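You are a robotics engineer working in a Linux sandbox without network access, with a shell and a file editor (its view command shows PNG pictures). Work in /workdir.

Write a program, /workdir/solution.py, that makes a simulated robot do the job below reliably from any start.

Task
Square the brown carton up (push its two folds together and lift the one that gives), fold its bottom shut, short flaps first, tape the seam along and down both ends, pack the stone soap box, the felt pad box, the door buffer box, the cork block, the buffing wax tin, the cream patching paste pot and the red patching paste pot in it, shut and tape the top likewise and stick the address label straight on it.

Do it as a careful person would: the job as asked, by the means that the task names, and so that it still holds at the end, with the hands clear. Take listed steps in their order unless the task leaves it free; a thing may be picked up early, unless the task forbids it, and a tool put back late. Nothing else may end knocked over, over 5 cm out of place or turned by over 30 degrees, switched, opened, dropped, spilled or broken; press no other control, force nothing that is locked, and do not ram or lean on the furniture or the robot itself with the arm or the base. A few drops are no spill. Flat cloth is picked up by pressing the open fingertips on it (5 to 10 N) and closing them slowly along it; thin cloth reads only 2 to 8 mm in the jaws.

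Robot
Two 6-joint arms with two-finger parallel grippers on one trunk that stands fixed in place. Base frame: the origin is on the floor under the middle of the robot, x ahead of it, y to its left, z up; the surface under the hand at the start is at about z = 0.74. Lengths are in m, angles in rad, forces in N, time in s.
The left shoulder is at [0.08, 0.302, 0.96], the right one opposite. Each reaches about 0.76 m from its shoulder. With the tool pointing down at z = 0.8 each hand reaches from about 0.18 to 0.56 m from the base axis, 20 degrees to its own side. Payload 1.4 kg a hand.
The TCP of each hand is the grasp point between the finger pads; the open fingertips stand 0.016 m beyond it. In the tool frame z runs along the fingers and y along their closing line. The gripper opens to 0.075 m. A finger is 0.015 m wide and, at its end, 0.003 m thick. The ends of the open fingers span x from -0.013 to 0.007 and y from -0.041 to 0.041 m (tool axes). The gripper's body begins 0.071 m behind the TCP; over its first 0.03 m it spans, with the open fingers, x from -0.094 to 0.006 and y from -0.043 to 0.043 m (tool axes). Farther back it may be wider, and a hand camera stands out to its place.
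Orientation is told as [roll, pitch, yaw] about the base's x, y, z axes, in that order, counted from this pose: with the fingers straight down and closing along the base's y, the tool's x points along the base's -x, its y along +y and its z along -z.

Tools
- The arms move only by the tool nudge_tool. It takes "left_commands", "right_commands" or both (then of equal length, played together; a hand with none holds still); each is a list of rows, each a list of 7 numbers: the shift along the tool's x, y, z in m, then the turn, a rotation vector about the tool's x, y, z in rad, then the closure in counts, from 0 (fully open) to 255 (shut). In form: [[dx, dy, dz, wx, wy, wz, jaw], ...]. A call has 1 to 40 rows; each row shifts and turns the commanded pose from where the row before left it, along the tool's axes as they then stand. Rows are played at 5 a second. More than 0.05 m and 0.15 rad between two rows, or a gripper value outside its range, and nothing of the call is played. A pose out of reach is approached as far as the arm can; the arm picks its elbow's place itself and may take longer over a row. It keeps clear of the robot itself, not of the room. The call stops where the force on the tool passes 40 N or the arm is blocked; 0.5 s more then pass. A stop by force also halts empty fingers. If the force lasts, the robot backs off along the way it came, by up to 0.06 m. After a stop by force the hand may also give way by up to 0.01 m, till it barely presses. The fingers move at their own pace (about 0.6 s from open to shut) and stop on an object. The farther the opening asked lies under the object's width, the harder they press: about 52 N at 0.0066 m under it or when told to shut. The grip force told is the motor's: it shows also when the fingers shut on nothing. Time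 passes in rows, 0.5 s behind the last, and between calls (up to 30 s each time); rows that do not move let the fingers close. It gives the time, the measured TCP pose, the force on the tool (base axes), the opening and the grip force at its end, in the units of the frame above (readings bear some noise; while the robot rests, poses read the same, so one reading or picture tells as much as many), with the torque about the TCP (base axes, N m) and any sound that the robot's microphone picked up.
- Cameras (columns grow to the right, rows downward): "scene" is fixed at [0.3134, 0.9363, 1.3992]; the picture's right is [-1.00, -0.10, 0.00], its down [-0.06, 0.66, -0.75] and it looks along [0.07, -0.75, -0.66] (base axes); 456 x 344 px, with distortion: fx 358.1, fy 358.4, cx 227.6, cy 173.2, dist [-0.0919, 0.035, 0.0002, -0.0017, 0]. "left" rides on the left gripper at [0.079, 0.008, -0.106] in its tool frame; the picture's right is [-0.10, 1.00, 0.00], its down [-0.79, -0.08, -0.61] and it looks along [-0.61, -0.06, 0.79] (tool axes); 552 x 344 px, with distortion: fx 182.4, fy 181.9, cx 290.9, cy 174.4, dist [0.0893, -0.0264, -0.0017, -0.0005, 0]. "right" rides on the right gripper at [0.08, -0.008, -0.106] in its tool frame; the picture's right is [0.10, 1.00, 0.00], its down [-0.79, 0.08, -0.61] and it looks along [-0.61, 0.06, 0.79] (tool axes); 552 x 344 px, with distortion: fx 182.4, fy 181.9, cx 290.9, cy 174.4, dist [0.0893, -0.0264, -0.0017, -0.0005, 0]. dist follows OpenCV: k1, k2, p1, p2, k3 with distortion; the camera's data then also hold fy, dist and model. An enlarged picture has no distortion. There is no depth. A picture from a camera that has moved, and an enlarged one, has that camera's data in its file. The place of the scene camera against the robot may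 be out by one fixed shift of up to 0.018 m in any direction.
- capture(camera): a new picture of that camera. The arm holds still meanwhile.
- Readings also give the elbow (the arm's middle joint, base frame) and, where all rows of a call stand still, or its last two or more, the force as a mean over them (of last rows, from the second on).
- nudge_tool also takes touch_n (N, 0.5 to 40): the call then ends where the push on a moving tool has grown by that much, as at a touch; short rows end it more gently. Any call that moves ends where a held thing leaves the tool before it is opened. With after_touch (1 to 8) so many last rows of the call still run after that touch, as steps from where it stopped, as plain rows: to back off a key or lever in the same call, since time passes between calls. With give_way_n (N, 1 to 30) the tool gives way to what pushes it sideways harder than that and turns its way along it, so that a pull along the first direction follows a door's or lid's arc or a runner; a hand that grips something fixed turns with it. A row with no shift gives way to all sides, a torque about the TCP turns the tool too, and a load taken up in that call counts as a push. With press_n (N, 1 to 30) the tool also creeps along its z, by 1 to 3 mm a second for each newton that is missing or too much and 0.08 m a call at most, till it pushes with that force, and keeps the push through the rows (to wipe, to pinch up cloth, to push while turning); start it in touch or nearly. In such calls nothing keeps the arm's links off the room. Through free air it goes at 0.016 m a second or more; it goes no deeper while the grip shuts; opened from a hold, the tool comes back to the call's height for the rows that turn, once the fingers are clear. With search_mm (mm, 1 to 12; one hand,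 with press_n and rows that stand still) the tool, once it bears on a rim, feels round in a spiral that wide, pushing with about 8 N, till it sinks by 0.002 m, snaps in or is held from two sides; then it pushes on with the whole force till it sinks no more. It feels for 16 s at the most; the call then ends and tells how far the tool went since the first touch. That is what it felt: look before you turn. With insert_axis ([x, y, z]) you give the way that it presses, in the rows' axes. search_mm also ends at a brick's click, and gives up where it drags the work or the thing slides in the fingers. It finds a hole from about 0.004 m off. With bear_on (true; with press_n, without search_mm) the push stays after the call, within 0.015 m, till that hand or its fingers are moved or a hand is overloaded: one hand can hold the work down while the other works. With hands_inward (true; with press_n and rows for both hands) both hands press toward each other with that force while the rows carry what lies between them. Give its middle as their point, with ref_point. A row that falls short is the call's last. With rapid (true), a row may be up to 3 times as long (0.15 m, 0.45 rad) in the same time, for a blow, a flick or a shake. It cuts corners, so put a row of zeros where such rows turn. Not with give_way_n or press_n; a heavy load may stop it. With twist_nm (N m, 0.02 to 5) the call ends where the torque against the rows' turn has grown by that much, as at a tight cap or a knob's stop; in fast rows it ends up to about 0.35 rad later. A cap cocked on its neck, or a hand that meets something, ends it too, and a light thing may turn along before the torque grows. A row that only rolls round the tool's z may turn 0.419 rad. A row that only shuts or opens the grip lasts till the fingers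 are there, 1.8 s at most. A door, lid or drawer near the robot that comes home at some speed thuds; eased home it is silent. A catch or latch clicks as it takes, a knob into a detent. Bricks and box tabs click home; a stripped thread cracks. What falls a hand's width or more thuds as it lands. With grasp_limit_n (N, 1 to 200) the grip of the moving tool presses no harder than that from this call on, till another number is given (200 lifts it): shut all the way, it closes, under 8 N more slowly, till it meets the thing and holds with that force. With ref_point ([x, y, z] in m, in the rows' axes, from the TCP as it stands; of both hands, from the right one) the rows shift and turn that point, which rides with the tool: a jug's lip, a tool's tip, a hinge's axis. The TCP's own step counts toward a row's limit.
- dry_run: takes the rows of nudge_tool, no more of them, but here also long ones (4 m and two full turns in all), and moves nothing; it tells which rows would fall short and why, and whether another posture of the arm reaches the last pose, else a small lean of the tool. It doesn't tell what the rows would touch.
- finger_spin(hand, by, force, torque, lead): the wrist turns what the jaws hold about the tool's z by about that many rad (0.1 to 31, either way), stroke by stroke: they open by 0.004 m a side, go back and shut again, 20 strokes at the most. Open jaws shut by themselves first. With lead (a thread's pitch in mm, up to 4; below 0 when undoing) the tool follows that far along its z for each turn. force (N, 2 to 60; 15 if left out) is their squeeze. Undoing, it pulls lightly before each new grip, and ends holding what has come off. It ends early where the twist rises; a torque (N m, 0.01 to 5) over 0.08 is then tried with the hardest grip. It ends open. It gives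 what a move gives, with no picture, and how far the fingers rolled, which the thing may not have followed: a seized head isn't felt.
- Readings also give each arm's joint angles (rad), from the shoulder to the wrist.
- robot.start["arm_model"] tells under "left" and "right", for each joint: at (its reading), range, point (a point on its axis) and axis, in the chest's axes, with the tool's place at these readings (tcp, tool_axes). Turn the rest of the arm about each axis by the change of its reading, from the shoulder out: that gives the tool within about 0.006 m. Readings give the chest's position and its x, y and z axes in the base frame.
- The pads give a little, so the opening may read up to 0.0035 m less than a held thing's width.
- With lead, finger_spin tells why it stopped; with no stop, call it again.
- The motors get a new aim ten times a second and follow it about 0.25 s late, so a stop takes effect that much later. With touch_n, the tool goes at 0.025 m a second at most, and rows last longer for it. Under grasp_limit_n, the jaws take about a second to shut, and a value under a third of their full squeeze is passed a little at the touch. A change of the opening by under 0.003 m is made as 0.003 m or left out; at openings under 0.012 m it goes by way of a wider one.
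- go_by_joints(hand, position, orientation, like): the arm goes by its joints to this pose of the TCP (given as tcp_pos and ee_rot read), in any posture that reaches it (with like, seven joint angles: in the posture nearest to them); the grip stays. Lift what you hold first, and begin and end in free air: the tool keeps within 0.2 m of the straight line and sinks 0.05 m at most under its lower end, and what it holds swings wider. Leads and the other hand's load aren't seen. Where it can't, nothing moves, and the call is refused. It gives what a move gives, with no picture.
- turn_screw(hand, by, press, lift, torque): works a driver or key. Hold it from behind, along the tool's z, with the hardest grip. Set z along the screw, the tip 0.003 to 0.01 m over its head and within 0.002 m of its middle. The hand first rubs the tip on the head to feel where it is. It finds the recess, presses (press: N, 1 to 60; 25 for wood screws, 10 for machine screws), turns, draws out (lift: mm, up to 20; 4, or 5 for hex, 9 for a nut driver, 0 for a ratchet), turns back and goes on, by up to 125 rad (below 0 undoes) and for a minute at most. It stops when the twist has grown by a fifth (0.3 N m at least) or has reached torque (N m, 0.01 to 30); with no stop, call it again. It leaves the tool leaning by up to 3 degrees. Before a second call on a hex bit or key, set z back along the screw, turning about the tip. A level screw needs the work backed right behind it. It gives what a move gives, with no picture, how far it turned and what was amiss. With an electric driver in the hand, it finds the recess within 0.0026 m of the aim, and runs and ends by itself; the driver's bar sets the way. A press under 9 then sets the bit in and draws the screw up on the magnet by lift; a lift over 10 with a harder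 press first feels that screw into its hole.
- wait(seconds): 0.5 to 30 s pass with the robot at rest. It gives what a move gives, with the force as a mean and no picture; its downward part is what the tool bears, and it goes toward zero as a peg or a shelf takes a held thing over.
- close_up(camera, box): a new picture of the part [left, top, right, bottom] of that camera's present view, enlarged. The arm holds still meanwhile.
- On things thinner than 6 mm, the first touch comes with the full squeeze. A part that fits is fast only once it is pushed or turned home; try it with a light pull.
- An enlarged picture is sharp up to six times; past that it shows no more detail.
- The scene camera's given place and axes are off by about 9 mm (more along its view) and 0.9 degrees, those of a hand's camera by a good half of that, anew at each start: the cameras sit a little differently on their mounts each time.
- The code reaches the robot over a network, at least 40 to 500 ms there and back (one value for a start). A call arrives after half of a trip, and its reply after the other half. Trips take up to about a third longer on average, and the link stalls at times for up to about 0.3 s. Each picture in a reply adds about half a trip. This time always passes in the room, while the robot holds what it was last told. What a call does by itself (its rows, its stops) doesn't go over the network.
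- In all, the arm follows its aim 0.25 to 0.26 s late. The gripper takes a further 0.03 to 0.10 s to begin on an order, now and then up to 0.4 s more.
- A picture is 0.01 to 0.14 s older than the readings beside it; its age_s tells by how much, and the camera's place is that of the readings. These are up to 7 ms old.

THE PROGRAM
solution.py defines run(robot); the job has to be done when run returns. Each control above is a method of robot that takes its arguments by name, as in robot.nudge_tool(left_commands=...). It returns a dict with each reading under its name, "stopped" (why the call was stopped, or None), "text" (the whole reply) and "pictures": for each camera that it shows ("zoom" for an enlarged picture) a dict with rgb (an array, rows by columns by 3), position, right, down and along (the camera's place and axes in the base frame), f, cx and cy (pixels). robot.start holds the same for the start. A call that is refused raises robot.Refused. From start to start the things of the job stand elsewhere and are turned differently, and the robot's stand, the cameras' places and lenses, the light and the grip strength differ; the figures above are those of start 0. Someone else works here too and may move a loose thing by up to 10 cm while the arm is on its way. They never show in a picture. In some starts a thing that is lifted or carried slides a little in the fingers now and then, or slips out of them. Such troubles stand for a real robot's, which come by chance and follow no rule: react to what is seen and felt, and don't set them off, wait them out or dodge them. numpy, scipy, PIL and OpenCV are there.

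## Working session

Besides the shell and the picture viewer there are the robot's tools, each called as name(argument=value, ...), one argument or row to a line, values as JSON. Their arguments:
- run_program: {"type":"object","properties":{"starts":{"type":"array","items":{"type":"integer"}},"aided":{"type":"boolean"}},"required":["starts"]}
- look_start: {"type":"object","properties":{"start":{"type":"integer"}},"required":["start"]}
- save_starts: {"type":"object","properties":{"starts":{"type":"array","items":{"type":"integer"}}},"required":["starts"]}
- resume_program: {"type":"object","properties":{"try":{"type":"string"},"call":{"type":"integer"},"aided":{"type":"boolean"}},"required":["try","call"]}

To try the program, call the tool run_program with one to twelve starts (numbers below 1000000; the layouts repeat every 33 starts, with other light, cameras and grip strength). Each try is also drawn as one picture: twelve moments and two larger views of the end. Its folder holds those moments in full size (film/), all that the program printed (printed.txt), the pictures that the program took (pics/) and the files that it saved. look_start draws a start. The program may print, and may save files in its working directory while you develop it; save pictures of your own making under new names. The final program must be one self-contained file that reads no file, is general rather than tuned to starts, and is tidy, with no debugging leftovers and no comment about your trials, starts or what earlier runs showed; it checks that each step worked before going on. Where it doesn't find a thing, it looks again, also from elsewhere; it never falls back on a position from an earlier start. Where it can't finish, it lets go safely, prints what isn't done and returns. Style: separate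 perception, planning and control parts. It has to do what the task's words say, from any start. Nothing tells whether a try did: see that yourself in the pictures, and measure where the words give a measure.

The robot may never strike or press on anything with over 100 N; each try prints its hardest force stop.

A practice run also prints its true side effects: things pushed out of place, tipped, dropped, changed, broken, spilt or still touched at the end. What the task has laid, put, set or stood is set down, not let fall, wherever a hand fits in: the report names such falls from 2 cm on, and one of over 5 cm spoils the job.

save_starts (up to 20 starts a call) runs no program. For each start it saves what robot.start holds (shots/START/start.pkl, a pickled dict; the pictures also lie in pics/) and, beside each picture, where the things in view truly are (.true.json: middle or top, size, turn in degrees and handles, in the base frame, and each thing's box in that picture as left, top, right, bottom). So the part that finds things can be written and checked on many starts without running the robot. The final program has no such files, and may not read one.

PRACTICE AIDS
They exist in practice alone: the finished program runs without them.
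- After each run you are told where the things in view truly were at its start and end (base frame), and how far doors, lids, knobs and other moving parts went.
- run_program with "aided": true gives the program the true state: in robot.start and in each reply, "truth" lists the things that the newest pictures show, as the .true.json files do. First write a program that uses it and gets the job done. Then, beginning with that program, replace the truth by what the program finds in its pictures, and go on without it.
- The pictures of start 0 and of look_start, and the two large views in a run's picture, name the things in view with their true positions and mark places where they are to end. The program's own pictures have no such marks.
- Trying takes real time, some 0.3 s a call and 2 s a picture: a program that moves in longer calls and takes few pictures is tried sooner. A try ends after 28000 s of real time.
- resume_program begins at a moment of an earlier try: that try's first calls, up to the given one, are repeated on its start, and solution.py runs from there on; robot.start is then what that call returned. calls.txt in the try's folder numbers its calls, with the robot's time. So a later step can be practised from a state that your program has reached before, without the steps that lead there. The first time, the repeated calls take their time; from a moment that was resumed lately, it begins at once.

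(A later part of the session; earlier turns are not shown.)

```bash
cd /workdir; cat src/40_eyes.py
```

```text
# How colours stand against the bench's: logs of (brightness, red over green, green over blue), and their spreads.
COLOURS = {
    'bench': ((0, 0, 0), (0.2, 0.04, 0.055)),
    'card': ((-0.22, 0.11, 0.145), (0.25, 0.035, 0.04)),
    'orange': ((-0.3, 0.33, 0.56), (0.35, 0.08, 0.13)),
    'red': ((-1.08, 1.07, -0.08), (0.35, 0.2, 0.12)),
    'paper': ((0.28, -0.15, -0.25), (0.2, 0.04, 0.05)),
    'blue': ((-0.2, -0.57, -0.47), (0.35, 0.18, 0.12)),
    'green': ((-0.2, -0.46, 0.33), (0.35, 0.14, 0.17)),
    'white': ((0.24, -0.12, -0.21), (0.2, 0.035, 0.045)),
    'cork': ((-0.3, 0.04, -0.04), (0.35, 0.07, 0.08)),
    'yellow': ((0.08, 0.03, 0.58), (0.25, 0.06, 0.14)),
    'cream': ((0.26, -0.11, -0.16), (0.2, 0.035, 0.045)),
    'clay': ((-0.66, 0.61, 0.04), (0.3, 0.14, 0.1)),
}
DIRECTIONS = 8
PLAIN_EDGE = 0.12        # what an edge's strength is taken for where it can't be seen


def tones(view, blur):
    return np.log(cv2.GaussianBlur(view.rgb.astype(np.float32), (0, 0), blur) + 10)


class Sight:
    """A hand picture made ready for matching: its edges by direction, its colours, and what the robot hides of it."""

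    def __init__(self, view, bench_tone):
        self.view, self.bench_tone = view, bench_tone
        dark = cv2.dilate((~lit(view)).astype(np.uint8), np.ones((7, 7), np.uint8))
        hull = hand_hull(view.opening)[1:]
        own = self.shadow_of(view.tool[0] + hull[:, :3] @ view.tool[1].T, hull[:, 3] + 0.004)
        self.clear = 1 - (own & dark | self.shadow_of(*view.other_arm))
        self.clear[[0, -1]], self.clear[:, [0, -1]] = 0, 0
        tone = tones(view, 0.7)
        across, down = (cv2.Sobel(tone, cv2.CV_32F, *order, scale=1 / 8) for order in ((1, 0), (0, 1)))
        xx, xy, yy = (across * across).mean(2), (across * down).mean(2), (down * down).mean(2)
        steep = [np.sqrt(np.maximum(xx * sind(way) ** 2 - 2 * xy * sind(way) * cosd(way) + yy * cosd(way) ** 2, 0))
                 for way in np.arange(DIRECTIONS) * 180 / DIRECTIONS]
        strengths = [np.maximum(steep[i] - steep[i - DIRECTIONS // 2], 0) for i in range(DIRECTIONS)]
        self.edges = np.vstack([255 * np.where(self.clear, strength / (strength + 0.03), PLAIN_EDGE)
                                for strength in strengths]).astype(np.uint8)
        self.likenesses = {}

    def taken_from(self, tool):
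        """The same picture, as if the hand had been at this pose."""
        sight, turn = copy.copy(self), tool[1] @ self.view.tool[1].T
        sight.view = view = copy.copy(self.view)
        view.tool, view.position, view.axes = tool, tool[0] + turn @ (view.position - view.tool[0]), turn @ view.axes
        return sight

    def raised(self, rise):
        return self.taken_from(shifted(self.view.tool, Z * rise))

    def shadow_of(self, middles, radii):
        """The pixels that these balls cover."""
        rows, columns = self.view.rgb.shape[:2]
        grid = np.stack(np.meshgrid(np.arange(2, columns, 4), np.arange(2, rows, 4)), -1)
        rays = self.view.local_rays(grid) @ self.view.axes.T
        offsets = middles - self.view.position
        along = rays @ offsets.T / np.linalg.norm(rays, axis=1)[:, None]
        covered = ((along > 0) & ((offsets ** 2).sum(1) - along ** 2 < radii ** 2)).any(1)
        return cv2.resize(covered.reshape(grid.shape[:2]).astype(np.uint8), (columns, rows), interpolation=cv2.INTER_NEAREST)

    def colours(self, blur=1.0):
        red, green, blue = cv2.split(tones(self.view, blur) - self.bench_tone)
        return np.dstack([green, red - green, green - blue])

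    def likeness(self, colour):
        """For each pixel, from 0 to 255, how like this colour it is. A channel near its top may truly be brighter."""
        if colour not in self.likenesses:
            middle, spread = np.float32(COLOURS[colour])
            off = (self.colours(2.5 if colour == 'cork' else 1.0) - middle) / spread
            unclipped = np.clip((255 - np.float32(self.view.rgb[..., [1, 0, 1]])) / 20, 0.35, 1)
            likeness = self.clear / (1 + ((np.where(off < 0, off * unclipped, off) ** 2).sum(2) / 4) ** 2)
            if colour == 'cork':
                speckle = cv2.GaussianBlur(np.abs(tones(self.view, 0.6) - tones(self.view, 1.5))[..., 1], (0, 0), 1.6)
                likeness = np.sqrt(likeness) * np.clip((speckle - 0.03) / 0.06, 0, 1)
            self.likenesses[colour] = (255 * likeness).astype(np.uint8)
        return self.likenesses[colour]

    def sharpness(self, points):
        """Pixels per millimetre on a level face at these points; zero where they are hidden or seen too flatly."""
        rays = points - self.view.position
        steepness = -rays[..., 2] / np.linalg.norm(rays, axis=-1)
        scale = self.view.lens[0, 0] / 1000 / np.maximum(rays @ self.view.axes[:, 2], 0.05)
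        return self.view.sample(points, self.clear) * np.where(steepness > 0.4, scale * steepness, 0)


class Shape:
    """A thing's faces and edges in its own axes (far, left, z), as points to look for in pictures."""

    def __init__(self, spacing):
        self.spacing = spacing
        self.triangles, self.edges, self.patches, self.around = [], [], {}, []

    def edge(self, a, b):
        count = max(1, round(norm(b - a) / self.spacing))
        self.edges += [(a + (b - a) * (i + 0.5) / count, unit(b - a)) for i in range(count)]

    def face(self, corners, colour=None, edges=None):
        """A flat convex face. Its edges are numbered by their first corners; all show unless some are given."""
        corners = np.asarray(corners, float)
        middle, following = corners.mean(0), np.roll(corners, -1, 0)
        self.triangles += [(corners[0], a, b) for a, b in zip(corners[1:-1], corners[2:])]
        for i in range(len(corners)) if edges is None else edges:
            self.edge(corners[i], following[i])
        if colour:
            rim = np.vstack([corners, (corners + following) / 2])[::1 + len(corners) // 8]
            self.patches.setdefault(colour, []).extend([*(middle + 0.8 * (rim - middle)), *(middle + 0.45 * (rim - middle))[::2]])
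        return self

    def prism(self, outline, low, high, colour, margin=0.007):
        """An upright solid on an outline of (far, left) corners, with nothing of its colour for a margin round it."""
        foot, top = (np.column_stack([outline, np.full(len(outline), z)]) for z in (low, high))
        boxy = len(outline) == 4
        self.face(top, colour)
        for i in range(len(outline)):
            self.face([foot[i - 1], foot[i], top[i], top[i - 1]], colour if colour == 'cork' else None, (0, 1) if boxy else (0,))
            outward = unit(top[i - 1] + top[i] - 2 * top.mean(0)) * margin
            self.around += [(colour, level[i - 1] + (level[i] - level[i - 1]) * part + outward)
                            for level in (foot, top) for part in ((0.15, 0.5, 0.85) if boxy else (0.5,))]
        return self

    def sheet(self, corners, colour, edges, margin=0.01):
        """A face of one colour, which ends at those of its edges that show."""
        corners = np.asarray(corners, float)
        self.face(corners, colour, edges)
        for i in edges:
            a, b = corners[i], corners[(i + 1) % len(corners)]
            outward = unit(cross(b - a, cross(b - a, corners.mean(0) - a))) * margin
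            self.around += [(colour, a + (b - a) * part + outward) for part in (0.15, 0.5, 0.85)]
        return self

    def first_hits(self, eye, points):
        """How far toward each point, as a part of the way, the line of sight first meets the thing."""
        a, b, c = np.array(self.triangles).transpose(1, 0, 2) - eye
        rays, normals = points - eye, np.cross(b - a, c - a)
        sides = np.sign([rays @ np.cross(p, q).T for p, q in ((a, b), (b, c), (c, a))])
        parts = (a * normals).sum(1) / (rays @ normals.T + 1e-15)
        return np.where((np.abs(sides.sum(0)) == 3) & (parts > 0), parts, np.inf).min(1)

    def seen_from(self, eye):
        """What shows from there: points of edges with their directions, and (colour, points on it, points beside it)."""
        def showing(points):
            return (1 - self.first_hits(eye, points)) * np.linalg.norm(points - eye, axis=1) < 0.002

        edges = np.array(self.edges)
        patches = []
        for colour, points in self.patches.items():
            points, beside = np.array(points), np.array([point for like, point in self.around if like == colour]).reshape(-1, 3)
            patches.append((colour, points[showing(points)], beside[np.isinf(self.first_hits(eye, beside))]))
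        return edges[showing(edges[:, 0])], patches


def rectangle(far, left, half_far, half_left):
    return np.array([far, left]) + np.array([[1, 1], [-1, 1], [-1, -1], [1, -1]]) * [half_far, half_left]


def circle(radius):
    return np.array([heading(turn)[:2] for turn in range(0, 360, 18)]) * radius * 1.008


class Match:
    """How well a shape fits some pictures, at places near a first guess."""

    def __init__(self, shape, sights, place):
        self.place = place
        self.radius = max(np.hypot(point[0], point[1]) for point, _ in shape.edges)
        self.weights = np.array([0.15, 1.2] if 'cork' in shape.patches else [1, 0.5])     # speckles are all edges
        self.parts = []
        for sight in sights:
            eye = about_z(-rad(place.yaw)) @ (sight.view.position - at_height(place.centre, 0))
            self.parts.append((sight, *shape.seen_from(eye)))

    def scores(self, shifts, yaw, blur):
        """For each shift: the strength of its edges, the fit of its colours, and the part of its edges in view."""
        turn, total = about_z(rad(yaw)).T, np.zeros((3, len(shifts)))
        for sight, edges, patches in self.parts:
            view, (rows, columns) = sight.view, sight.clear.shape
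            middles = (at_height(self.place.centre, 0) + shifts - view.position) @ view.axes

            def sampled(image, points, layers=0):
                pixels = np.clip(view.pixels(middles[:, None] + points @ turn @ view.axes), 0, [columns - 1, rows - 1])
                pixels[..., 1] += layers * rows
                return cv2.remap(image, pixels.astype(np.float32), None, cv2.INTER_LINEAR).mean(1) if len(points) else 0

            ends = [view.pixels(middles.mean(0) + (edges[:, 0] + edges[:, 1] * step) @ turn @ view.axes) for step in (0, 0.002)]
            ways = np.round(np.arctan2(*(ends[1] - ends[0]).T[::-1]) / np.pi * DIRECTIONS) % DIRECTIONS
            share = len(edges) / max(6, sum(len(part[1]) for part in self.parts))
            total[0] += share * sampled(blur(sight), edges[:, 0], ways) / 255
            for colour, on, beside in patches:
                likeness = sight.likeness(colour)
                total[1] += share * (sampled(likeness, on) - sampled(likeness, beside)) / 255 / len(patches)
            total[2] += share * sampled(sight.clear, edges[:, 0])
        return total

    def best(self, reach, swing, step):
        """The best place within reach and swing (degrees), tried in steps of that length."""
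        grid = np.arange(-np.ceil(reach / step), np.ceil(reach / step) + 1) * step
        shifts = np.array([(x, y, 0) for x in grid for y in grid if np.hypot(x, y) <= reach + step])
        count = int(np.ceil(rad(swing) * self.radius / step))
        yaws = self.place.yaw + np.linspace(-swing, swing, 2 * count + 1)
        blurred = {}

        def blur(sight):
            if sight not in blurred:
                pixels = step * sight.view.lens[0, 0] / norm(sight.view.position - self.place.centre)
                blurred[sight] = cv2.GaussianBlur(sight.edges, (0, 0), max(0.8, 0.45 * pixels))
            return blurred[sight]

        scores = np.array([self.scores(shifts, yaw, blur) for yaw in yaws])
        i, k = np.unravel_index(np.argmax(self.weights @ scores[:, :2]), (len(yaws), len(shifts)))
        return Found(Place(self.place.centre + shifts[k], yaws[i]), *scores[i, :, k], self.weights)


class Found:
    """Where a shape fits best, and how well, counting only what is in view."""

    def __init__(self, place, edges, colours, in_view, weights):
        self.place, self.in_view = place, in_view
        self.edges = (edges - PLAIN_EDGE * (1 - in_view)) / max(in_view, 0.3)
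        self.colours = colours / max(in_view, 0.3)
        self.score = weights @ [self.edges, self.colours]
        self.rise = 0.0

    def beats(self, score):
        return self.score > score and self.in_view > 0.45


def fit(shape, sights, place, reach, swing):
    """Coarse to fine, the best place of a shape within reach and swing (degrees) of a guess."""
    step = min(reach / 4, max(0.006, reach / 14))
    while True:
        match = Match(shape, sights, place)
        found = match.best(reach, swing, step)
        if step < 0.0008:
            return found
        place, reach, swing, step = found.place, 1.5 * step, min(swing, np.degrees(2 * step / match.radius)), step / 2.5


def fit_near(shape, sights, place, reach, swing):
    """The same from close by, where a thing's size also tells how much higher the hand is than it reads."""
    best = fit(shape, sights, place, reach, swing)
    for rise in (-0.008, -0.004, 0.004, 0.008, 0.012, 0.016):
        found = fit(shape, [sight.raised(rise) for sight in sights], best.place, reach, swing)
        found.rise = rise
        best = max(best, found, key=lambda one: one.score - 6 * abs(one.rise))
    return best


def clearest(sights, point, count):
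    """The pictures that show the surroundings of a point best."""
    points = point + np.array([[heading(turn) * 0.035 for turn in range(0, 360, 45)]])
    sharpness = [sight.sharpness(points).mean() * (sight.sharpness(points) > 0).mean() ** 2 for sight in sights]
    return [sights[i] for i in np.argsort(sharpness)[::-1][:count] if sharpness[i] > 0.25 * max(sharpness)]


def colour_chart(sights, colour, chart, z):
    """How like a colour each cell of the chart is at that height, and whether it was seen at all."""
    points = chart.points(z)
    total, weights = np.zeros((2, *chart.shape))
    for sight in sights:
        weight = sight.sharpness(points)
        total += weight * sight.view.sample(points, sight.likeness(colour)) / 255
        weights += weight
    return total / np.maximum(weights, 1e-3), weights > 0


def bench_tone(views):
    """The bench's usual colour in these pictures of one camera, taken from its sides, where the carton isn't."""
    points = Chart((0.3, 0.7), (-0.55, 0.55), 0.006).points(BENCH)
    seen = []
    for view in views:
        near = np.linalg.norm(points - view.position, axis=2) < 2 * (view.position[2] - BENCH)
        bright = view.sample(points, lit(view).astype(np.uint8)) > 0
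        seen.append(view.sample(points, tones(view, 1))[near & bright & (np.abs(points[..., 1]) > 0.25)])
    return np.median(np.vstack(seen), 0).astype(np.float32)


class Figure:
    """What is looked for: a shape, and the level patch of one colour that gives it away.

    swing is how far it may be turned, and turns lists (turn from the patch, swing about that) to try its shape at."""

    def __init__(self, shape, colour, patch, z, swing, turns):
        self.shape, self.colour, self.patch, self.z, self.swing, self.turns = shape, colour, patch, z, swing, turns

    def guesses(self, sights, chart, allowed):
        """The allowed places on a chart where such a patch stands out, the clearest first."""
        likeness = colour_chart(sights, self.colour, chart, self.z)[0].astype(np.float32)
        radius = np.linalg.norm(self.patch, axis=1).max()
        half = int(1.45 * radius / chart.cell) + 2
        yaws = np.arange(-self.swing, self.swing + 1, 7.5) if len(self.patch) == 4 else [0]
        contrasts = []
        for turn in yaws:
            corners = -(self.patch @ about_z(rad(turn))[:2, :2].T)[:, ::-1] / chart.cell
            inside, all_round = (cv2.fillConvexPoly(np.zeros((2 * half + 1,) * 2, np.float32),
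                                                    np.int32(16 * (half + corners * grown)), 1, shift=4)
                                 for grown in (0.92, 1.45))
            ring = all_round - inside
            contrasts.append(cv2.filter2D(likeness, -1, inside / inside.sum() - ring / ring.sum(),
                                          borderType=cv2.BORDER_CONSTANT))
        most = np.max(contrasts, 0) * allowed(chart.points(BENCH))
        rows, columns = np.nonzero((most == cv2.dilate(most, np.ones((half, half)))) & (most > max(0.04, 0.2 * most.max())))
        return [Place(chart.place(columns[i], rows[i], BENCH), yaws[np.argmax(contrasts, 0)[rows[i], columns[i]]])
                for i in np.argsort(-most[rows, columns])]

    def candidates(self, sights, chart, allowed, count):
        found = []
        for guess in self.guesses(sights, chart, allowed)[:count]:
            best = clearest(sights, at_height(guess.centre, self.z), 6)
            fits = [fit(self.shape, best, Place(guess.centre, guess.yaw + turn), 4 * chart.cell, min(self.swing, swing))
                    for turn, swing in self.turns]
            found.append(max(fits, key=lambda one: one.score * one.in_view))
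        return found


def block_figure(outline, low, high, colour, swing, spacing, margin=0.007):
    turns = [(turn, 22) for turn in range(0, 180, 45 if swing == 90 else 180)]
    return Figure(Shape(spacing).prism(outline, low, high, colour, margin), colour, outline, high, swing, turns)


def label_figure(z):
    return block_figure(rectangle(0, 0, LABEL_LENGTH / 2, LABEL_WIDTH / 2), z - 0.0002, z, 'paper', 75, 0.012)


def gun_figure():
    shape = Shape(0.014).prism(circle(ROLL), BENCH + 0.005, ROLL_TOP, 'orange')
    shape.patches['orange'] = [at_height(point, ROLL_TOP) for point in circle((ROLL + HUB) / 2)]
    shape.face([at_height(point, ROLL_TOP + 0.002) for point in circle(HUB)], 'red')
    shape.prism(rectangle(-0.126, HANDLE_LEFT, 0.064, 0.0115), HANDLE_HEIGHT - 0.008, HANDLE_HEIGHT + 0.017, 'red', 0.009)
    return Figure(shape, 'red', circle(HUB), ROLL_TOP, 180, [(turn, 45) for turn in range(0, 360, 90)])


FIGURES = {good: block_figure(circle(good.width / 2) if good.round else rectangle(0, 0, good.length / 2, good.width / 2),
                              BENCH, BENCH + good.height, good.colour, 0 if good.round else 90, 0.008) for good in GOODS}
FIGURES['flat'] = block_figure(rectangle(0, 0, WALL / 2 + FLAP, FLAT_HALF), BENCH + 0.003, BENCH + 0.007, 'card', 60, 0.02, 0.012)
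FIGURES['gun'], FIGURES['label'] = gun_figure(), label_figure(FEEDER_TOP)


def find_things(things, sights, allowed, enough):
    """The allowed places of those things that these pictures show well enough, the best fits first and one to a place."""
    candidates = []
    for thing in things:
        if thing == 'flat':
            chart = Chart((0.1, 0.85), (-0.45, 0.55), 0.006)
        else:
            chart = Chart((0.18, 0.86), (-0.25, 0.72) if thing in GOODS else (-0.75, 0.25), 0.004)
        candidates += [(thing, found) for found in FIGURES[thing].candidates(sights, chart, allowed, 8 if thing in GOODS else 3)]
    places = {}
    for thing, found in sorted(candidates, key=lambda candidate: -candidate[1].score):
        if (thing not in places and found.beats(enough) and allowed(found.place.centre) and
                all(norm(found.place.centre - other.centre) > 0.03 for other in places.values())):
            places[thing] = found.place
    return places


def bench_shape():
    """The bench's near edge and ends, from the middle of that edge."""
    shape = Shape(0.03)
    for side in (-1, 1):
        for corners in ([(0, side * 0.2), (0, side * BENCH_HALF), (0.04, side * BENCH_HALF), (0.04, side * 0.2)],
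                        [(0, side * BENCH_HALF), (0.45, side * BENCH_HALF), (0.45, side * 0.61), (0, side * 0.61)]):
            shape.sheet([at_height(corner, BENCH) for corner in corners], 'bench', (0,), 0.02)
    return shape


def board_shape():
    """The leaflet that leans at the back of the bench, from the middle of its lower edge."""
    half = BOARD_LENGTH / 2
    corners = [(0, -half, BENCH), (0, half, BENCH), (BOARD_LEAN, half, BOARD_TOP), (BOARD_LEAN, -half, BOARD_TOP)]
    return Shape(0.025).sheet(corners, 'paper', range(4), 0.015)


def carton_shape(carton, flap=None):
    """The whole carton, or only one flap's free edge and the card just inside it, as far as the rest lets that be seen."""
    shape = Shape(0.012 if flap else 0.02)
    for name, corners, edges in carton.panels():
        if not flap:
            shape.sheet(corners, 'card', edges)
            continue
        shape.face(corners, None, (2,) if name == flap else ())
        if name == flap:
            a, b, c, d = np.array(corners)
            shape.patches['card'] = [a + (b - a) * part + (d - a) * out
                                     for part in np.linspace(0.1, 0.9, 7) for out in (0.75, 0.88)]
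    return shape


def fit_carton(carton, sights, reach, swing, flaps):
    """The carton as these pictures show it, and how well it fits. flaps gives the range of those whose angle isn't known."""
    def placed(trials, reach, swing):
        fits = [(trial, fit(carton_shape(trial), sights, trial.place, reach, swing)) for trial in trials]
        trial, found = max(fits, key=lambda pair: pair[1].score)
        return trial.changed(found.place), found

    def flap_score(name, angle):
        return Match(carton_shape(carton.changed(**{name: angle}), name), sights, carton.place).best(0, 0, 0.003).score

    tube = carton.is_tube()
    least = -80 if carton.lying and reach > 0.1 else -32
    carton, found = placed([carton.changed(shear=shear) for shear in (range(least, 17, 8) if tube else [0])], reach, swing)
    for _ in range(2):
        for name, (low, high) in flaps.items():
            carton = carton.changed(**{name: max(np.arange(low, high + 1, 2), key=lambda angle: flap_score(name, angle))})
        carton, found = placed([carton.changed(shear=carton.angles['shear'] + more)
                                for more in ((0, -2, 2) if tube else [0])], 0.008, 3)
    return carton, found


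def find_bench(sights):
    marks = (0.22, 0.45), (0.22, 0.25), (0.22, -0.35), (0.45, 0.65), (0.45, -0.65)
    place = fit(bench_shape(), [sight for mark in marks for sight in clearest(sights, at_height(mark, BENCH), 2)],
                Place((0.26, 0), 0), 0.13, 4).place
    return Bench(place.centre, place.yaw)


def find_board(sights):
    ahead = [sight for sight in sights if sight.view.axes[0, 2] > 0.55 and sight.view.position[2] > 0.98]
    found = fit(board_shape(), ahead, Place((0.72, 0.03), 0), 0.3, 20)
    return Board(found.place) if found.edges > 0.4 else None


def in_slot(good, place, floor, sight):
    """Whether a picture into the carton shows a good standing on a floor of that height, at about this place."""
    return fit(FIGURES[good].shape, [sight.raised(BENCH - floor)], place, 0.025, min(FIGURES[good].swing, 20)).beats(0.4)


def gun_seat(first, sight):
    """How far the held gun has slid out along its handle since the first picture, and how many degrees it has drooped."""
    gun, roll = Place(ZERO, 0), Shape(0.004)
    for radius in (ROLL, HUB):
        roll.face([at_height(heading(turn) * radius, ROLL_TOP) for turn in range(0, 360, 5)])

    def best(picture, rises, droops):
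        fits = [(fit(roll, [picture.taken_from(handle_pose(gun, True, (0, droop))).raised(rise)], gun, 0.028, 0), rise, droop)
                for rise in rises for droop in droops]
        return max(fits, key=lambda one: one[0].edges)

    before, rise, _ = best(first, np.arange(-8, 9) / 1000, [0])
    after, _, droop = best(sight, [rise], range(-8, 15))
    return np.array([(after.place.centre - before.place.centre) @ gun.far, droop])


def tape_cover(carton, sight, side):
    """The part that is taped of the seam (side 0), or of the strip down the left (1) or the right end (-1).

    The tape is redder than the card beside it, whatever the light."""
    top = RIM[carton.end] + CARD
    if side:
        line = [(side * (HALF_LENGTH + CARD), top - down) for down in np.linspace(0.012, 0.036, 7)]
    else:
        line = [(left, top) for left in np.linspace(-0.1, 0.1, 21)]
    points = np.array([[carton.place.at(left, far, z) for far in (-0.055, -0.008, 0.008, 0.055)] for left, z in line])
    depth = sight.view.sample(points, sight.colours()[..., 1])
    seen = sight.view.sample(points, sight.clear).all(1)
    return float(np.mean((depth[:, 1:3].min(1) - depth[:, [0, 3]].mean(1) > 0.065)[seen])) if seen.mean() > 0.5 else 0.0


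class Eyes:
    """The hand cameras, and the bench's colour as each of them sees it."""

    def __init__(self, rig, views):
        self.rig = rig
        self.bench_tones = {hand: bench_tone([view for view in views if view.camera == hand]) for hand in HANDS}

    def sight_of(self, view):
        return Sight(view, self.bench_tones[view.camera])

    def look(self, hand, middle=None, radius=0.0):
        """A new picture, or one enlarged on a ball."""
        if middle is None:
            return self.sight_of(self.rig.look(hand))
        view = self.rig.placed(self.rig.lenses[hand])
        pixels = view.project(middle + radius * np.vstack([view.axes.T[:2], -view.axes.T[:2]]))
        size = np.array(view.rgb.shape[1::-1])
        return self.sight_of(self.rig.look(hand, [*np.clip(pixels.min(0), 0, size - 80), *np.clip(pixels.max(0), 80, size)]))
```

```bash
cd /workdir; cat src/70_flow.py
```

```text
def until(done, move, tries, complaint):
    """Repeat a move, which looks at what it has done, until that is as it should be."""
    for _ in range(tries):
        if done():
            return
        move()
    if not done():
        raise Trouble(complaint)


class Job:
    """The steps of the job. Each does what is left of it, looks at the result, and tries again where that falls short."""

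    def __init__(self, robot):
        self.rig = Rig(robot)
        self.hands = Hands(self.rig)
        self.places = {}                                  # of the goods on the bench, the flat carton, the gun and the label
        self.eyes = self.bench = self.board = self.stations = self.carton = self.gun_home = self.gun_spot = None

    def note(self, thing, place):
        """Remember where a thing is; with None, that it isn't on the bench."""
        self.places.pop(thing, None)
        self.hands.blocks.pop(thing, None)
        if place:
            self.places[thing], self.hands.blocks[thing] = place, block_of(thing, place)

    def blocks_but(self, *things):
        return [block for thing, block in self.hands.blocks.items() if thing not in things]

    def loose_goods(self):
        return [good for good in GOODS if good in self.places]

    # Mishaps ----------------------------------------------------------------------------------------------------------

    def carry_out(self, step):
        """Do a step, and go on with it after a halt."""
        stop = None
        for _ in range(5):
            try:
                if stop:
                    self.recover(stop)
                return step()
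            except Stopped as halt:
                stop = halt
        raise stop

    def attempt(self, move, *arguments):
        """Make a move whose result is looked at anyway, recovering if it is halted."""
        try:
            return move(*arguments)
        except Stopped as stop:
            return self.recover(stop)

    def recover(self, stop):
        """Back off, put what the hands hold back where it came from, and find what they have dropped."""
        print(f'Recovering at {self.rig.reply["clock"]:.0f} s: {str(stop).split(";")[0]}.')
        lost = isinstance(stop, Dropped) and self.hands.emptied(stop.hand)
        if lost:
            self.note(lost.thing, Place(self.rig.tip(stop.hand), 0))
        self.hands.back_off()
        self.put_back()
        if lost:
            self.find(lost.thing)

    def put_back(self):
        for hand, hold in list(self.hands.held.items()):
            self.set_down(hand, hold.place, hold.pose)

    def set_down(self, hand, place, pose):
        thing = self.hands.held[hand].thing
        try:
            self.hands.set_down(hand, pose)
        finally:
            if hand not in self.hands.held:
                self.note(thing, place)

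    def let_go(self):
        """Put down what a hand still holds, and take both hands clear."""
        for move in (self.hands.back_off, self.put_back, lambda: self.hands.go(**ASIDE)):
            try:
                move()
            except (Trouble, self.rig.robot.Refused) as trouble:
                print(f'While letting go: {trouble}.')

    # Looking ----------------------------------------------------------------------------------------------------------

    def survey(self):
        """Calibrate the arms on a look round, and find the things in its pictures."""
        rig = self.rig
        calibration = Calibration(rig.arms)
        for poses in [[(pose[:3], facing(0, *pose[3:])) for pose in pair] for pair in SURVEY] + [REST.values()]:
            self.hands.go(OPEN, **dict(zip(HANDS, poses)))
            for hand in HANDS:
                calibration.add(rig.look(hand))
                if sum(mark[0] == hand for mark in calibration.marks) < 4:
                    calibration.add_fingers(rig.look(hand, FINGER_BOX))
        if calibration.solve() > 0.0015:
            raise Trouble("the hand cameras' pictures of the bench don't agree")
        for hand in HANDS:
            rig.arms[hand].goal = rig.pose(hand)
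        self.eyes = Eyes(rig, calibration.views)
        self.take_stock([self.eyes.sight_of(view) for view in calibration.views])

    def take_stock(self, sights):
        self.bench, self.board = find_bench(sights), find_board(sights)
        if self.board:
            self.hands.blocks['board'] = self.board
        self.stations = Stations(self.bench, self.board.front if self.board else np.inf)
        for thing, place in find_things(FIGURES, sights, self.room_for(*FIGURES), 0.72).items():
            self.note(thing, place)
        for thing in FIGURES:
            if thing not in self.places:
                self.find(thing)

    def room_for(self, *things):
        """A test of points: on the bench, not behind the leaflet, and not where another thing is."""
        others = [place.centre for thing, place in self.places.items() if thing not in things]

        def allowed(points):
            tests = [self.bench.inside(points) > -0.005, *(np.linalg.norm(points - other, axis=-1) > 0.03 for other in others)]
            return np.all(tests + ([self.board.behind.level_distances(points) > 0] if self.board else []), 0)

        return allowed

    def search(self, thing):
        """Look for a thing where it last was, from several sides, and then all over the bench. Returns whether it is found."""
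        hand, other = HANDS[::-1] if thing in ('gun', 'label') else HANDS
        poses = view_poses(hand, self.places[thing].centre, 0.38, 25) if thing in self.places else []
        poses += [view_poses(hand, np.array([x, y * SIDE[hand], BENCH]), 0.38, 25)[0] for x, y in SEARCH_POINTS]
        self.hands.go(**{other: ASIDE[other]})
        sights = []
        for pose, enough in zip(poses, [0.85] * 2 + [0.72] * (len(poses) - 3) + [0.6]):
            self.attempt(lambda: self.hands.go(0, **{hand: pose}))
            sights.append(self.eyes.look(hand))
            place = find_things([thing], sights, self.room_for(thing), enough).get(thing)
            if place:
                self.note(thing, None if thing in GOODS and self.carton and self.carton.encloses(place) else place)
                return True
        return False

    def find(self, thing):
        if not self.search(thing):
            raise Trouble(f"the {thing} can't be found")

    def still_there(self, thing, *hands, reach=0.02):
        """Look at a thing from where these hands are. Returns how it fits if it is as it was, and else finds it anew."""
        figure, old = FIGURES[thing], self.places[thing]
        found = (fit_near if thing in GOODS else fit)(figure.shape, [self.eyes.look(hand) for hand in hands], old, reach,
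                                                      min(figure.swing, 15))
        if not found.beats(0.87 if thing == 'gun' else 0.66):
            return self.find(thing)
        self.note(thing, found.place)
        return found if found.place.near(old, 0.02, 10) else None

    def see_carton(self, *expected, **flaps):
        """Find the carton in the best fitting of the expected states; flaps gives ranges for angles that aren't known."""
        self.note('flat', None)
        blocks = {('carton', i): carton.block() for i, carton in enumerate(expected)}
        self.hands.blocks.pop('carton', None)
        self.hands.blocks.update(blocks)
        middle = expected[0].place.at(z=(BENCH + expected[0].block().top) / 2)
        for poses, radius in zip(LOOKOUTS, (0.22, 0.33, 0.33)):
            self.attempt(lambda: self.hands.go(0, **poses))
            sights = [self.eyes.look(hand, middle, radius) for hand in HANDS]
            for reach, swing in ((0.035, 14), (0.13, 45)):
                carton, found = max((fit_carton(carton, sights, reach, swing, flaps) for carton in expected),
                                    key=lambda pair: pair[1].score)
                if found.edges > 0.45:
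                    for name in blocks:
                        del self.hands.blocks[name]
                    self.carton, self.hands.blocks['carton'] = carton, carton.block()
                    return sights
        raise Trouble("the carton can't be made out")

    # The goods and the gun --------------------------------------------------------------------------------------------

    def move_good(self, good, to_pack, keep_clear=()):
        """Pack a good, or set it down where it is handier and off these blocks.

        Returns False if there is no way to do that now; else the good's place, or its being gone, tells how it went."""
        blocks, spot = self.blocks_but(good), None
        grasp = find_grasp(good, self.places[good], blocks, to_pack)
        if not grasp and not to_pack:
            return self.pull_nearer(good)
        if not to_pack:
            spot = find_spot(grasp, self.stations.spots, blocks, list(keep_clear), True)
            spot = spot or keep_clear and find_spot(grasp, self.stations.spots, blocks, list(keep_clear), False)
        if not grasp or not (to_pack or spot):
            return False
        self.attempt(self.carry_good, grasp, spot)
        if to_pack:
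            self.see_carton(self.carton)
        return True

    def pull_nearer(self, good):
        """Slide a good that lies far off toward the robot. Returns whether that was tried."""
        place = self.places[good]
        way = norm(at_height(place.centre - shoulder_of('left'), 0)) > 0.6 and tug_way(good, place, self.blocks_but(good))
        if way:
            self.attempt(self.hands.tug, way)
            self.note(good, Place(place.centre + way[2][0] - way[1][0], place.yaw))
            self.find(good)
        return bool(way)

    def carry_good(self, grasp, spot):
        good, hands = grasp.good, self.hands
        place, rise, low = self.places[good], 0.0, grasp.pitch > 42
        if low:                              # there the camera will be too low to make the good out, so it looks beforehand
            self.find(good)
            if not self.places[good].near(place, 0.015, 15):
                return
            self.note(good, place)
        hands.go(grasp.opening, left=hover('left', grasp.taking(place)))
        self.rig.settle('left')
        if not low:
            found = self.still_there(good, 'left')
            if not (found and fits(grasp.taking(found.place), grasp.opening, self.blocks_but(good), 0.003)):
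                return
            place, rise = found.place, found.rise
        if not hands.lift_good(grasp, place, rise):
            return self.find(good)
        self.note(good, None)
        if spot:
            self.set_down('left', *spot)
            return
        hands.put_in(grasp, self.carton.place)
        if not in_slot(good, SLOTS[good].place(self.carton.place), SLOTS[good].floor, self.eyes.look('left')):
            self.search(good)

    def take_gun(self, to_work):
        """Returns a picture of it in the hand, from before it was lifted."""
        for _ in range(5):
            self.hands.go(GUN_OPENING, right=shifted(handle_pose(self.places['gun'], to_work), Z * 0.09))
            if self.still_there('gun', 'right') and self.hands.grip_gun(self.places['gun'], to_work):
                self.gun_home = self.gun_home or self.places['gun']
                self.note('gun', None)
                sight = self.eyes.look('right')
                self.hands.lift_gun(to_work)
                return sight
        raise Trouble("the tape gun can't be taken up")

    def move_gun(self, place):
        def move():
            self.take_gun(False)
            self.set_down('right', place, handle_pose(place, False))
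            self.still_there('gun', 'right')

        until(lambda: self.places['gun'].near(place, 0.018, 10), move, 3, "the tape gun can't be laid in its place")

    def make_room(self):
        """Lay the gun aside so that it can be taken up for work, and clear the middle of the bench of goods."""
        self.gun_spot = self.gun_spot or find_gun_spot(self.bench, self.blocks_but('gun'))
        if self.gun_spot is None:
            raise Trouble('there is no room to turn the tape gun')
        self.move_gun(self.gun_spot)
        self.hands.go(right=ASIDE['right'])
        zones = [self.stations.room] + [block_of('flat', self.places['flat'].toward(self.stations.flat, part))
                                        for part in (0.3, 0.65)]

        def in_the_way():
            return [good for good in GOODS
                    if min(zone.level_distances(good.outline(self.places[good], BENCH)).min() for zone in zones) < 0.003]

        until(lambda: not in_the_way(), lambda: any(self.move_good(good, False, zones) for good in in_the_way()), 14,
              "the goods can't be cleared out of the carton's way")

    # The carton -------------------------------------------------------------------------------------------------------

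    def bring_flat(self):
        """Slide the flat carton to where both hands reach its folds."""
        end = self.stations.flat

        def see():
            self.hands.go(0, **REST)
            self.still_there('flat', *HANDS, reach=0.05)

        def drag():
            start = self.places['flat']
            self.hands.go(0, **{hand: within_reach(hand, shifted(drag_way(hand, start, end)[0], Z * 0.1)) for hand in HANDS})
            self.attempt(self.hands.drag_flat, start, end)
            self.note('flat', end)
            see()

        see()
        until(lambda: self.places['flat'].near(end, 0.022, 6), drag, 6, "the flat carton can't be brought within reach")
        return self.places['flat']

    def square_up(self):
        def raise_walls():
            flat = self.bring_flat()
            at_fold = self.attempt(self.hands.push_folds, flat)
            if at_fold:
                self.attempt(self.hands.raise_walls, flat, at_fold, 45)
                self.see_carton(Carton(flat.moved(FLAT_WALL + 0.012), 'bottom', True))

        until(lambda: self.carton, raise_walls, 9, 'neither fold gives')
        self.keep_square()

    def keep_square(self):
        """Bend the tube's walls past square again for as long as they lean."""
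        def bend_standing():
            self.attempt(self.hands.pull_corners, self.carton, next(peaks))
            self.see_carton(self.carton.changed(shear=0))

        def bend_lying():
            shear = self.carton.angles['shear']
            start = self.carton.place.moved(-FLAT_WALL - HALF_WIDTH * sind(shear))
            flat = start.moved(min(0, (self.stations.flat.centre - start.centre) @ start.left) - 0.008)
            self.attempt(self.hands.take_folds, start, flat, 90 + shear)
            self.see_carton(self.carton.changed(flat.moved(FLAT_WALL + 0.012), shear=0))

        peaks = iter((18, 26, 34, 42))
        until(lambda: not self.carton.is_tube() or self.carton.angles['shear'] > -7,
              bend_lying if self.carton.lying else bend_standing, 4, "the carton doesn't stay square")

    def roll(self, after):
        """A quarter turn away from the robot."""
        def turn():
            self.keep_square()
            self.attempt(self.hands.clamp, self.carton, roll_steps(self.carton, after.place))
            self.see_carton(after, self.carton)

        until(lambda: self.carton.lying == after.lying, turn, 6, "the carton can't be turned over")
        self.keep_square()

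    def stand_up(self):
        self.roll(Carton(self.stations.fold, 'bottom', False))

    def turn_over(self):
        if self.carton.end == 'bottom':
            self.roll(Carton(self.stations.lying, 'top', True))
        self.roll(Carton(self.stations.pack, 'top', False))

    def slide_to(self, place, distance=0.015, degrees=6):
        def slide():
            self.attempt(self.hands.clamp, self.carton, slide_steps(self.carton, place))
            self.see_carton(self.carton.changed(place), self.carton)
            self.keep_square()

        until(lambda: self.carton.place.near(place, distance, degrees), slide, 5, "the carton can't be slid into place")

    def fold(self, flaps, station, peak, seconds, rest, enough):
        """At a station, bend two flaps to a peak, from which they spring back to about rest, until both stay past enough."""
        def bend():
            self.slide_to(*station)
            self.attempt(self.hands.fold_pair, self.carton, flaps == SHORT_FLAPS, peak, seconds)
            self.see_carton(self.carton.changed(**dict.fromkeys(flaps, rest)),
                            **dict.fromkeys(flaps, (min(rest - 25, 0), max(rest + 25, 0))))
            self.keep_square()

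        until(lambda: all(self.carton.angles[name] / enough > 1 for name in flaps), bend, 4,
              "the flaps don't stay where they are bent")

    def fold_shut(self):
        place = self.stations.fold if self.carton.end == 'bottom' else self.stations.pack
        self.fold(SHORT_FLAPS, (place, 0.03, 9), peak=151, seconds=20, rest=90, enough=78)
        self.fold(LONG_FLAPS, (self.stations.tape[self.carton.end],), peak=92, seconds=4, rest=52, enough=35)

    def tape(self):
        def lay_tape():
            self.slide_to(self.stations.tape[self.carton.end], 0.025, 9)
            carton = self.carton
            self.hands.go(left=ASIDE['left'])
            if not self.places['gun'].near(self.gun_spot, 0.03, 15):
                self.move_gun(self.gun_spot)
            self.attempt(self.work_gun)
            self.attempt(self.put_back)
            self.see_carton(carton.changed(far=90, near=90), carton.changed(far=55, near=55))

        until(lambda: self.carton.is_shut() and self.taped(), lay_tape, 7,
              "the tape doesn't lie along the seam and down both ends")

    def work_gun(self):
        """Run the gun over the carton, allowing for how it shifts in the fingers on the way there, unless that is too much."""
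        first, seat = self.take_gun(True), np.zeros(2)
        self.hands.go(right=Seam(self.carton, seat).pose(-0.2, 0.035, 5))
        for _ in range(4):
            self.hands.ready_gun(Seam(self.carton, seat))
            aimed, seat = seat, gun_seat(first, self.eyes.look('right'))
            if all(abs(seat - aimed) < (0.004, 1.5)):
                return self.hands.run_tape(Seam(self.carton, aimed))
            if any(abs(seat) > (0.022, 9)):
                break

    def taped(self):
        carton = self.carton
        self.hands.go(left=REST['left'], right=end_view(carton.place))
        left, right = [self.eyes.look(hand, carton.place.at(0.05 * SIDE[hand], 0, RIM[carton.end] - 0.02), 0.16)
                       for hand in HANDS]
        return min(max(tape_cover(carton, sight, 0) for sight in (left, right)),
                   tape_cover(carton, left, 1), tape_cover(carton, right, -1)) > 0.7

    def pack(self):
        def pack_one():
            self.slide_to(self.stations.pack, 0.03, 9)
            loose = self.loose_goods()
            ready = [good for good in loose if SLOTS[good].on not in loose]
            if any(self.move_good(good, True) or self.move_good(good, False) for good in ready):
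                return
            waiting = [good for good in loose if good not in ready + shifted_aside]
            if not waiting:
                raise Trouble('some goods are out of reach: ' + ', '.join(map(str, loose)))
            shifted_aside.append(waiting[0])
            self.move_good(waiting[0], False)

        shifted_aside = []
        self.fold(SHORT_FLAPS, (self.stations.pack,), peak=-90, seconds=6, rest=-50, enough=-30)
        until(lambda: not self.loose_goods(), pack_one, 24, "the goods can't all be packed")

    def put_gun_back(self):
        self.slide_to(label_plan(self.places['label'], self.stations.labels)[0])
        self.move_gun(self.gun_home)

    def take_label(self):
        """Peel the label off its feeder. Returns how far the fingers are skewed on it."""
        for _ in range(4):
            self.slide_to(label_plan(self.places['label'], self.stations.labels)[0])
            self.hands.go(LABEL_OPENING, right=view_poses('right', self.places['label'].at(z=FEEDER_TOP), 0.2, 30)[0])
            if not self.still_there('label', 'right'):
                continue
            label = self.places['label']
            _, tilt, skew = label_plan(label, [self.carton.place])
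            self.hands.peel_label(label, peel_way(label, tilt, skew))
            if not fit(FIGURES['label'].shape, [self.eyes.look('right')], label, 0.012, 5).beats(0.8):
                return skew
            self.hands.emptied('right')
        raise Trouble("the label can't be taken")

    def stick_label(self):
        if not self.label_lies(self.see_carton(self.carton), 0.05, 40):
            skew = self.take_label()
            self.attempt(self.hands.lay_label, self.carton.place, lay_way(self.carton.place, skew))
        self.attempt(self.hands.rub_label, self.carton.place)
        if not self.label_lies(self.see_carton(self.carton), 0.03, 8):
            raise Trouble("the label doesn't lie straight on the carton")

    def label_lies(self, sights, distance, degrees):
        place = Place(self.carton.place.at(0, LABEL_ACROSS), self.carton.place.yaw + 90)
        found = fit(label_figure(RIM['top'] + CARD).shape, sights, place, 0.05, 40)
        return found.beats(0.66) and found.place.near(place, distance, degrees)


def run(robot):
    job = Job(robot)
    steps = [('find the things', job.survey), ('make room', job.make_room), ('square the carton up', job.square_up),
             ('stand it up', job.stand_up), ('fold its bottom shut', job.fold_shut), ('tape the bottom', job.tape),
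             ('turn it over', job.turn_over), ('pack it', job.pack), ('fold its top shut', job.fold_shut),
             ('tape the top', job.tape), ('put the tape gun back', job.put_gun_back), ('stick the label on', job.stick_label)]
    for i, (name, step) in enumerate(steps):
        try:
            job.carry_out(step)
        except Exception as trouble:          # whatever it is, the hands still have to let go
            print(f'Stopped: {trouble}. Not done: ' + ', '.join(left for left, _ in steps[i:]) + '.')
            break
        print(f'Done at {job.rig.reply["clock"]:.0f} s: {name}.')
    job.let_go()
```

look_start(
  start=148,
)

```text
clock: 0.0
left_tcp_pos: [0.236, 0.3177, 1.0099]
left_ee_rot: [0.012, -0.004, -0.019]
left_wrist_force: [0.1, -0.3, 0.6]
left_moment: [0.01, 0.0, -0.03]
left_gripper_width: 0.0749
left_grasp_force: 0.0
left_joint angles: [-0.068, -0.194, 0.0, 1.88, 1.45, 1.583, -0.087]
left_elbow: [0.029, 0.2979, 1.219]
right_tcp_pos: [0.269, 0.0062, 0.9798]
right_ee_rot: [0.009, 0.007, 0.016]
right_wrist_force: [-0.2, -0.2, -0.3]
right_moment: [0.03, -0.01, 0.03]
right_gripper_width: 0.0749
right_grasp_force: 0.1
right_joint angles: [0.876, 0.501, 0.0, 1.199, 1.44, 1.56, 0.86]
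right_elbow: [0.1541, -0.187, 1.1921]
chest position: [0.0, 0.0001, 0.9601]
chest axes: [[1.0, 0.0, 0.0], [0.0, 1.0, 0.0], [0.0, 0.0, 1.0]]
pictures: runs/129_start148/pics/000_scene.png, runs/129_start148/pics/000_right.png, runs/129_start148/pics/000_left.png
```

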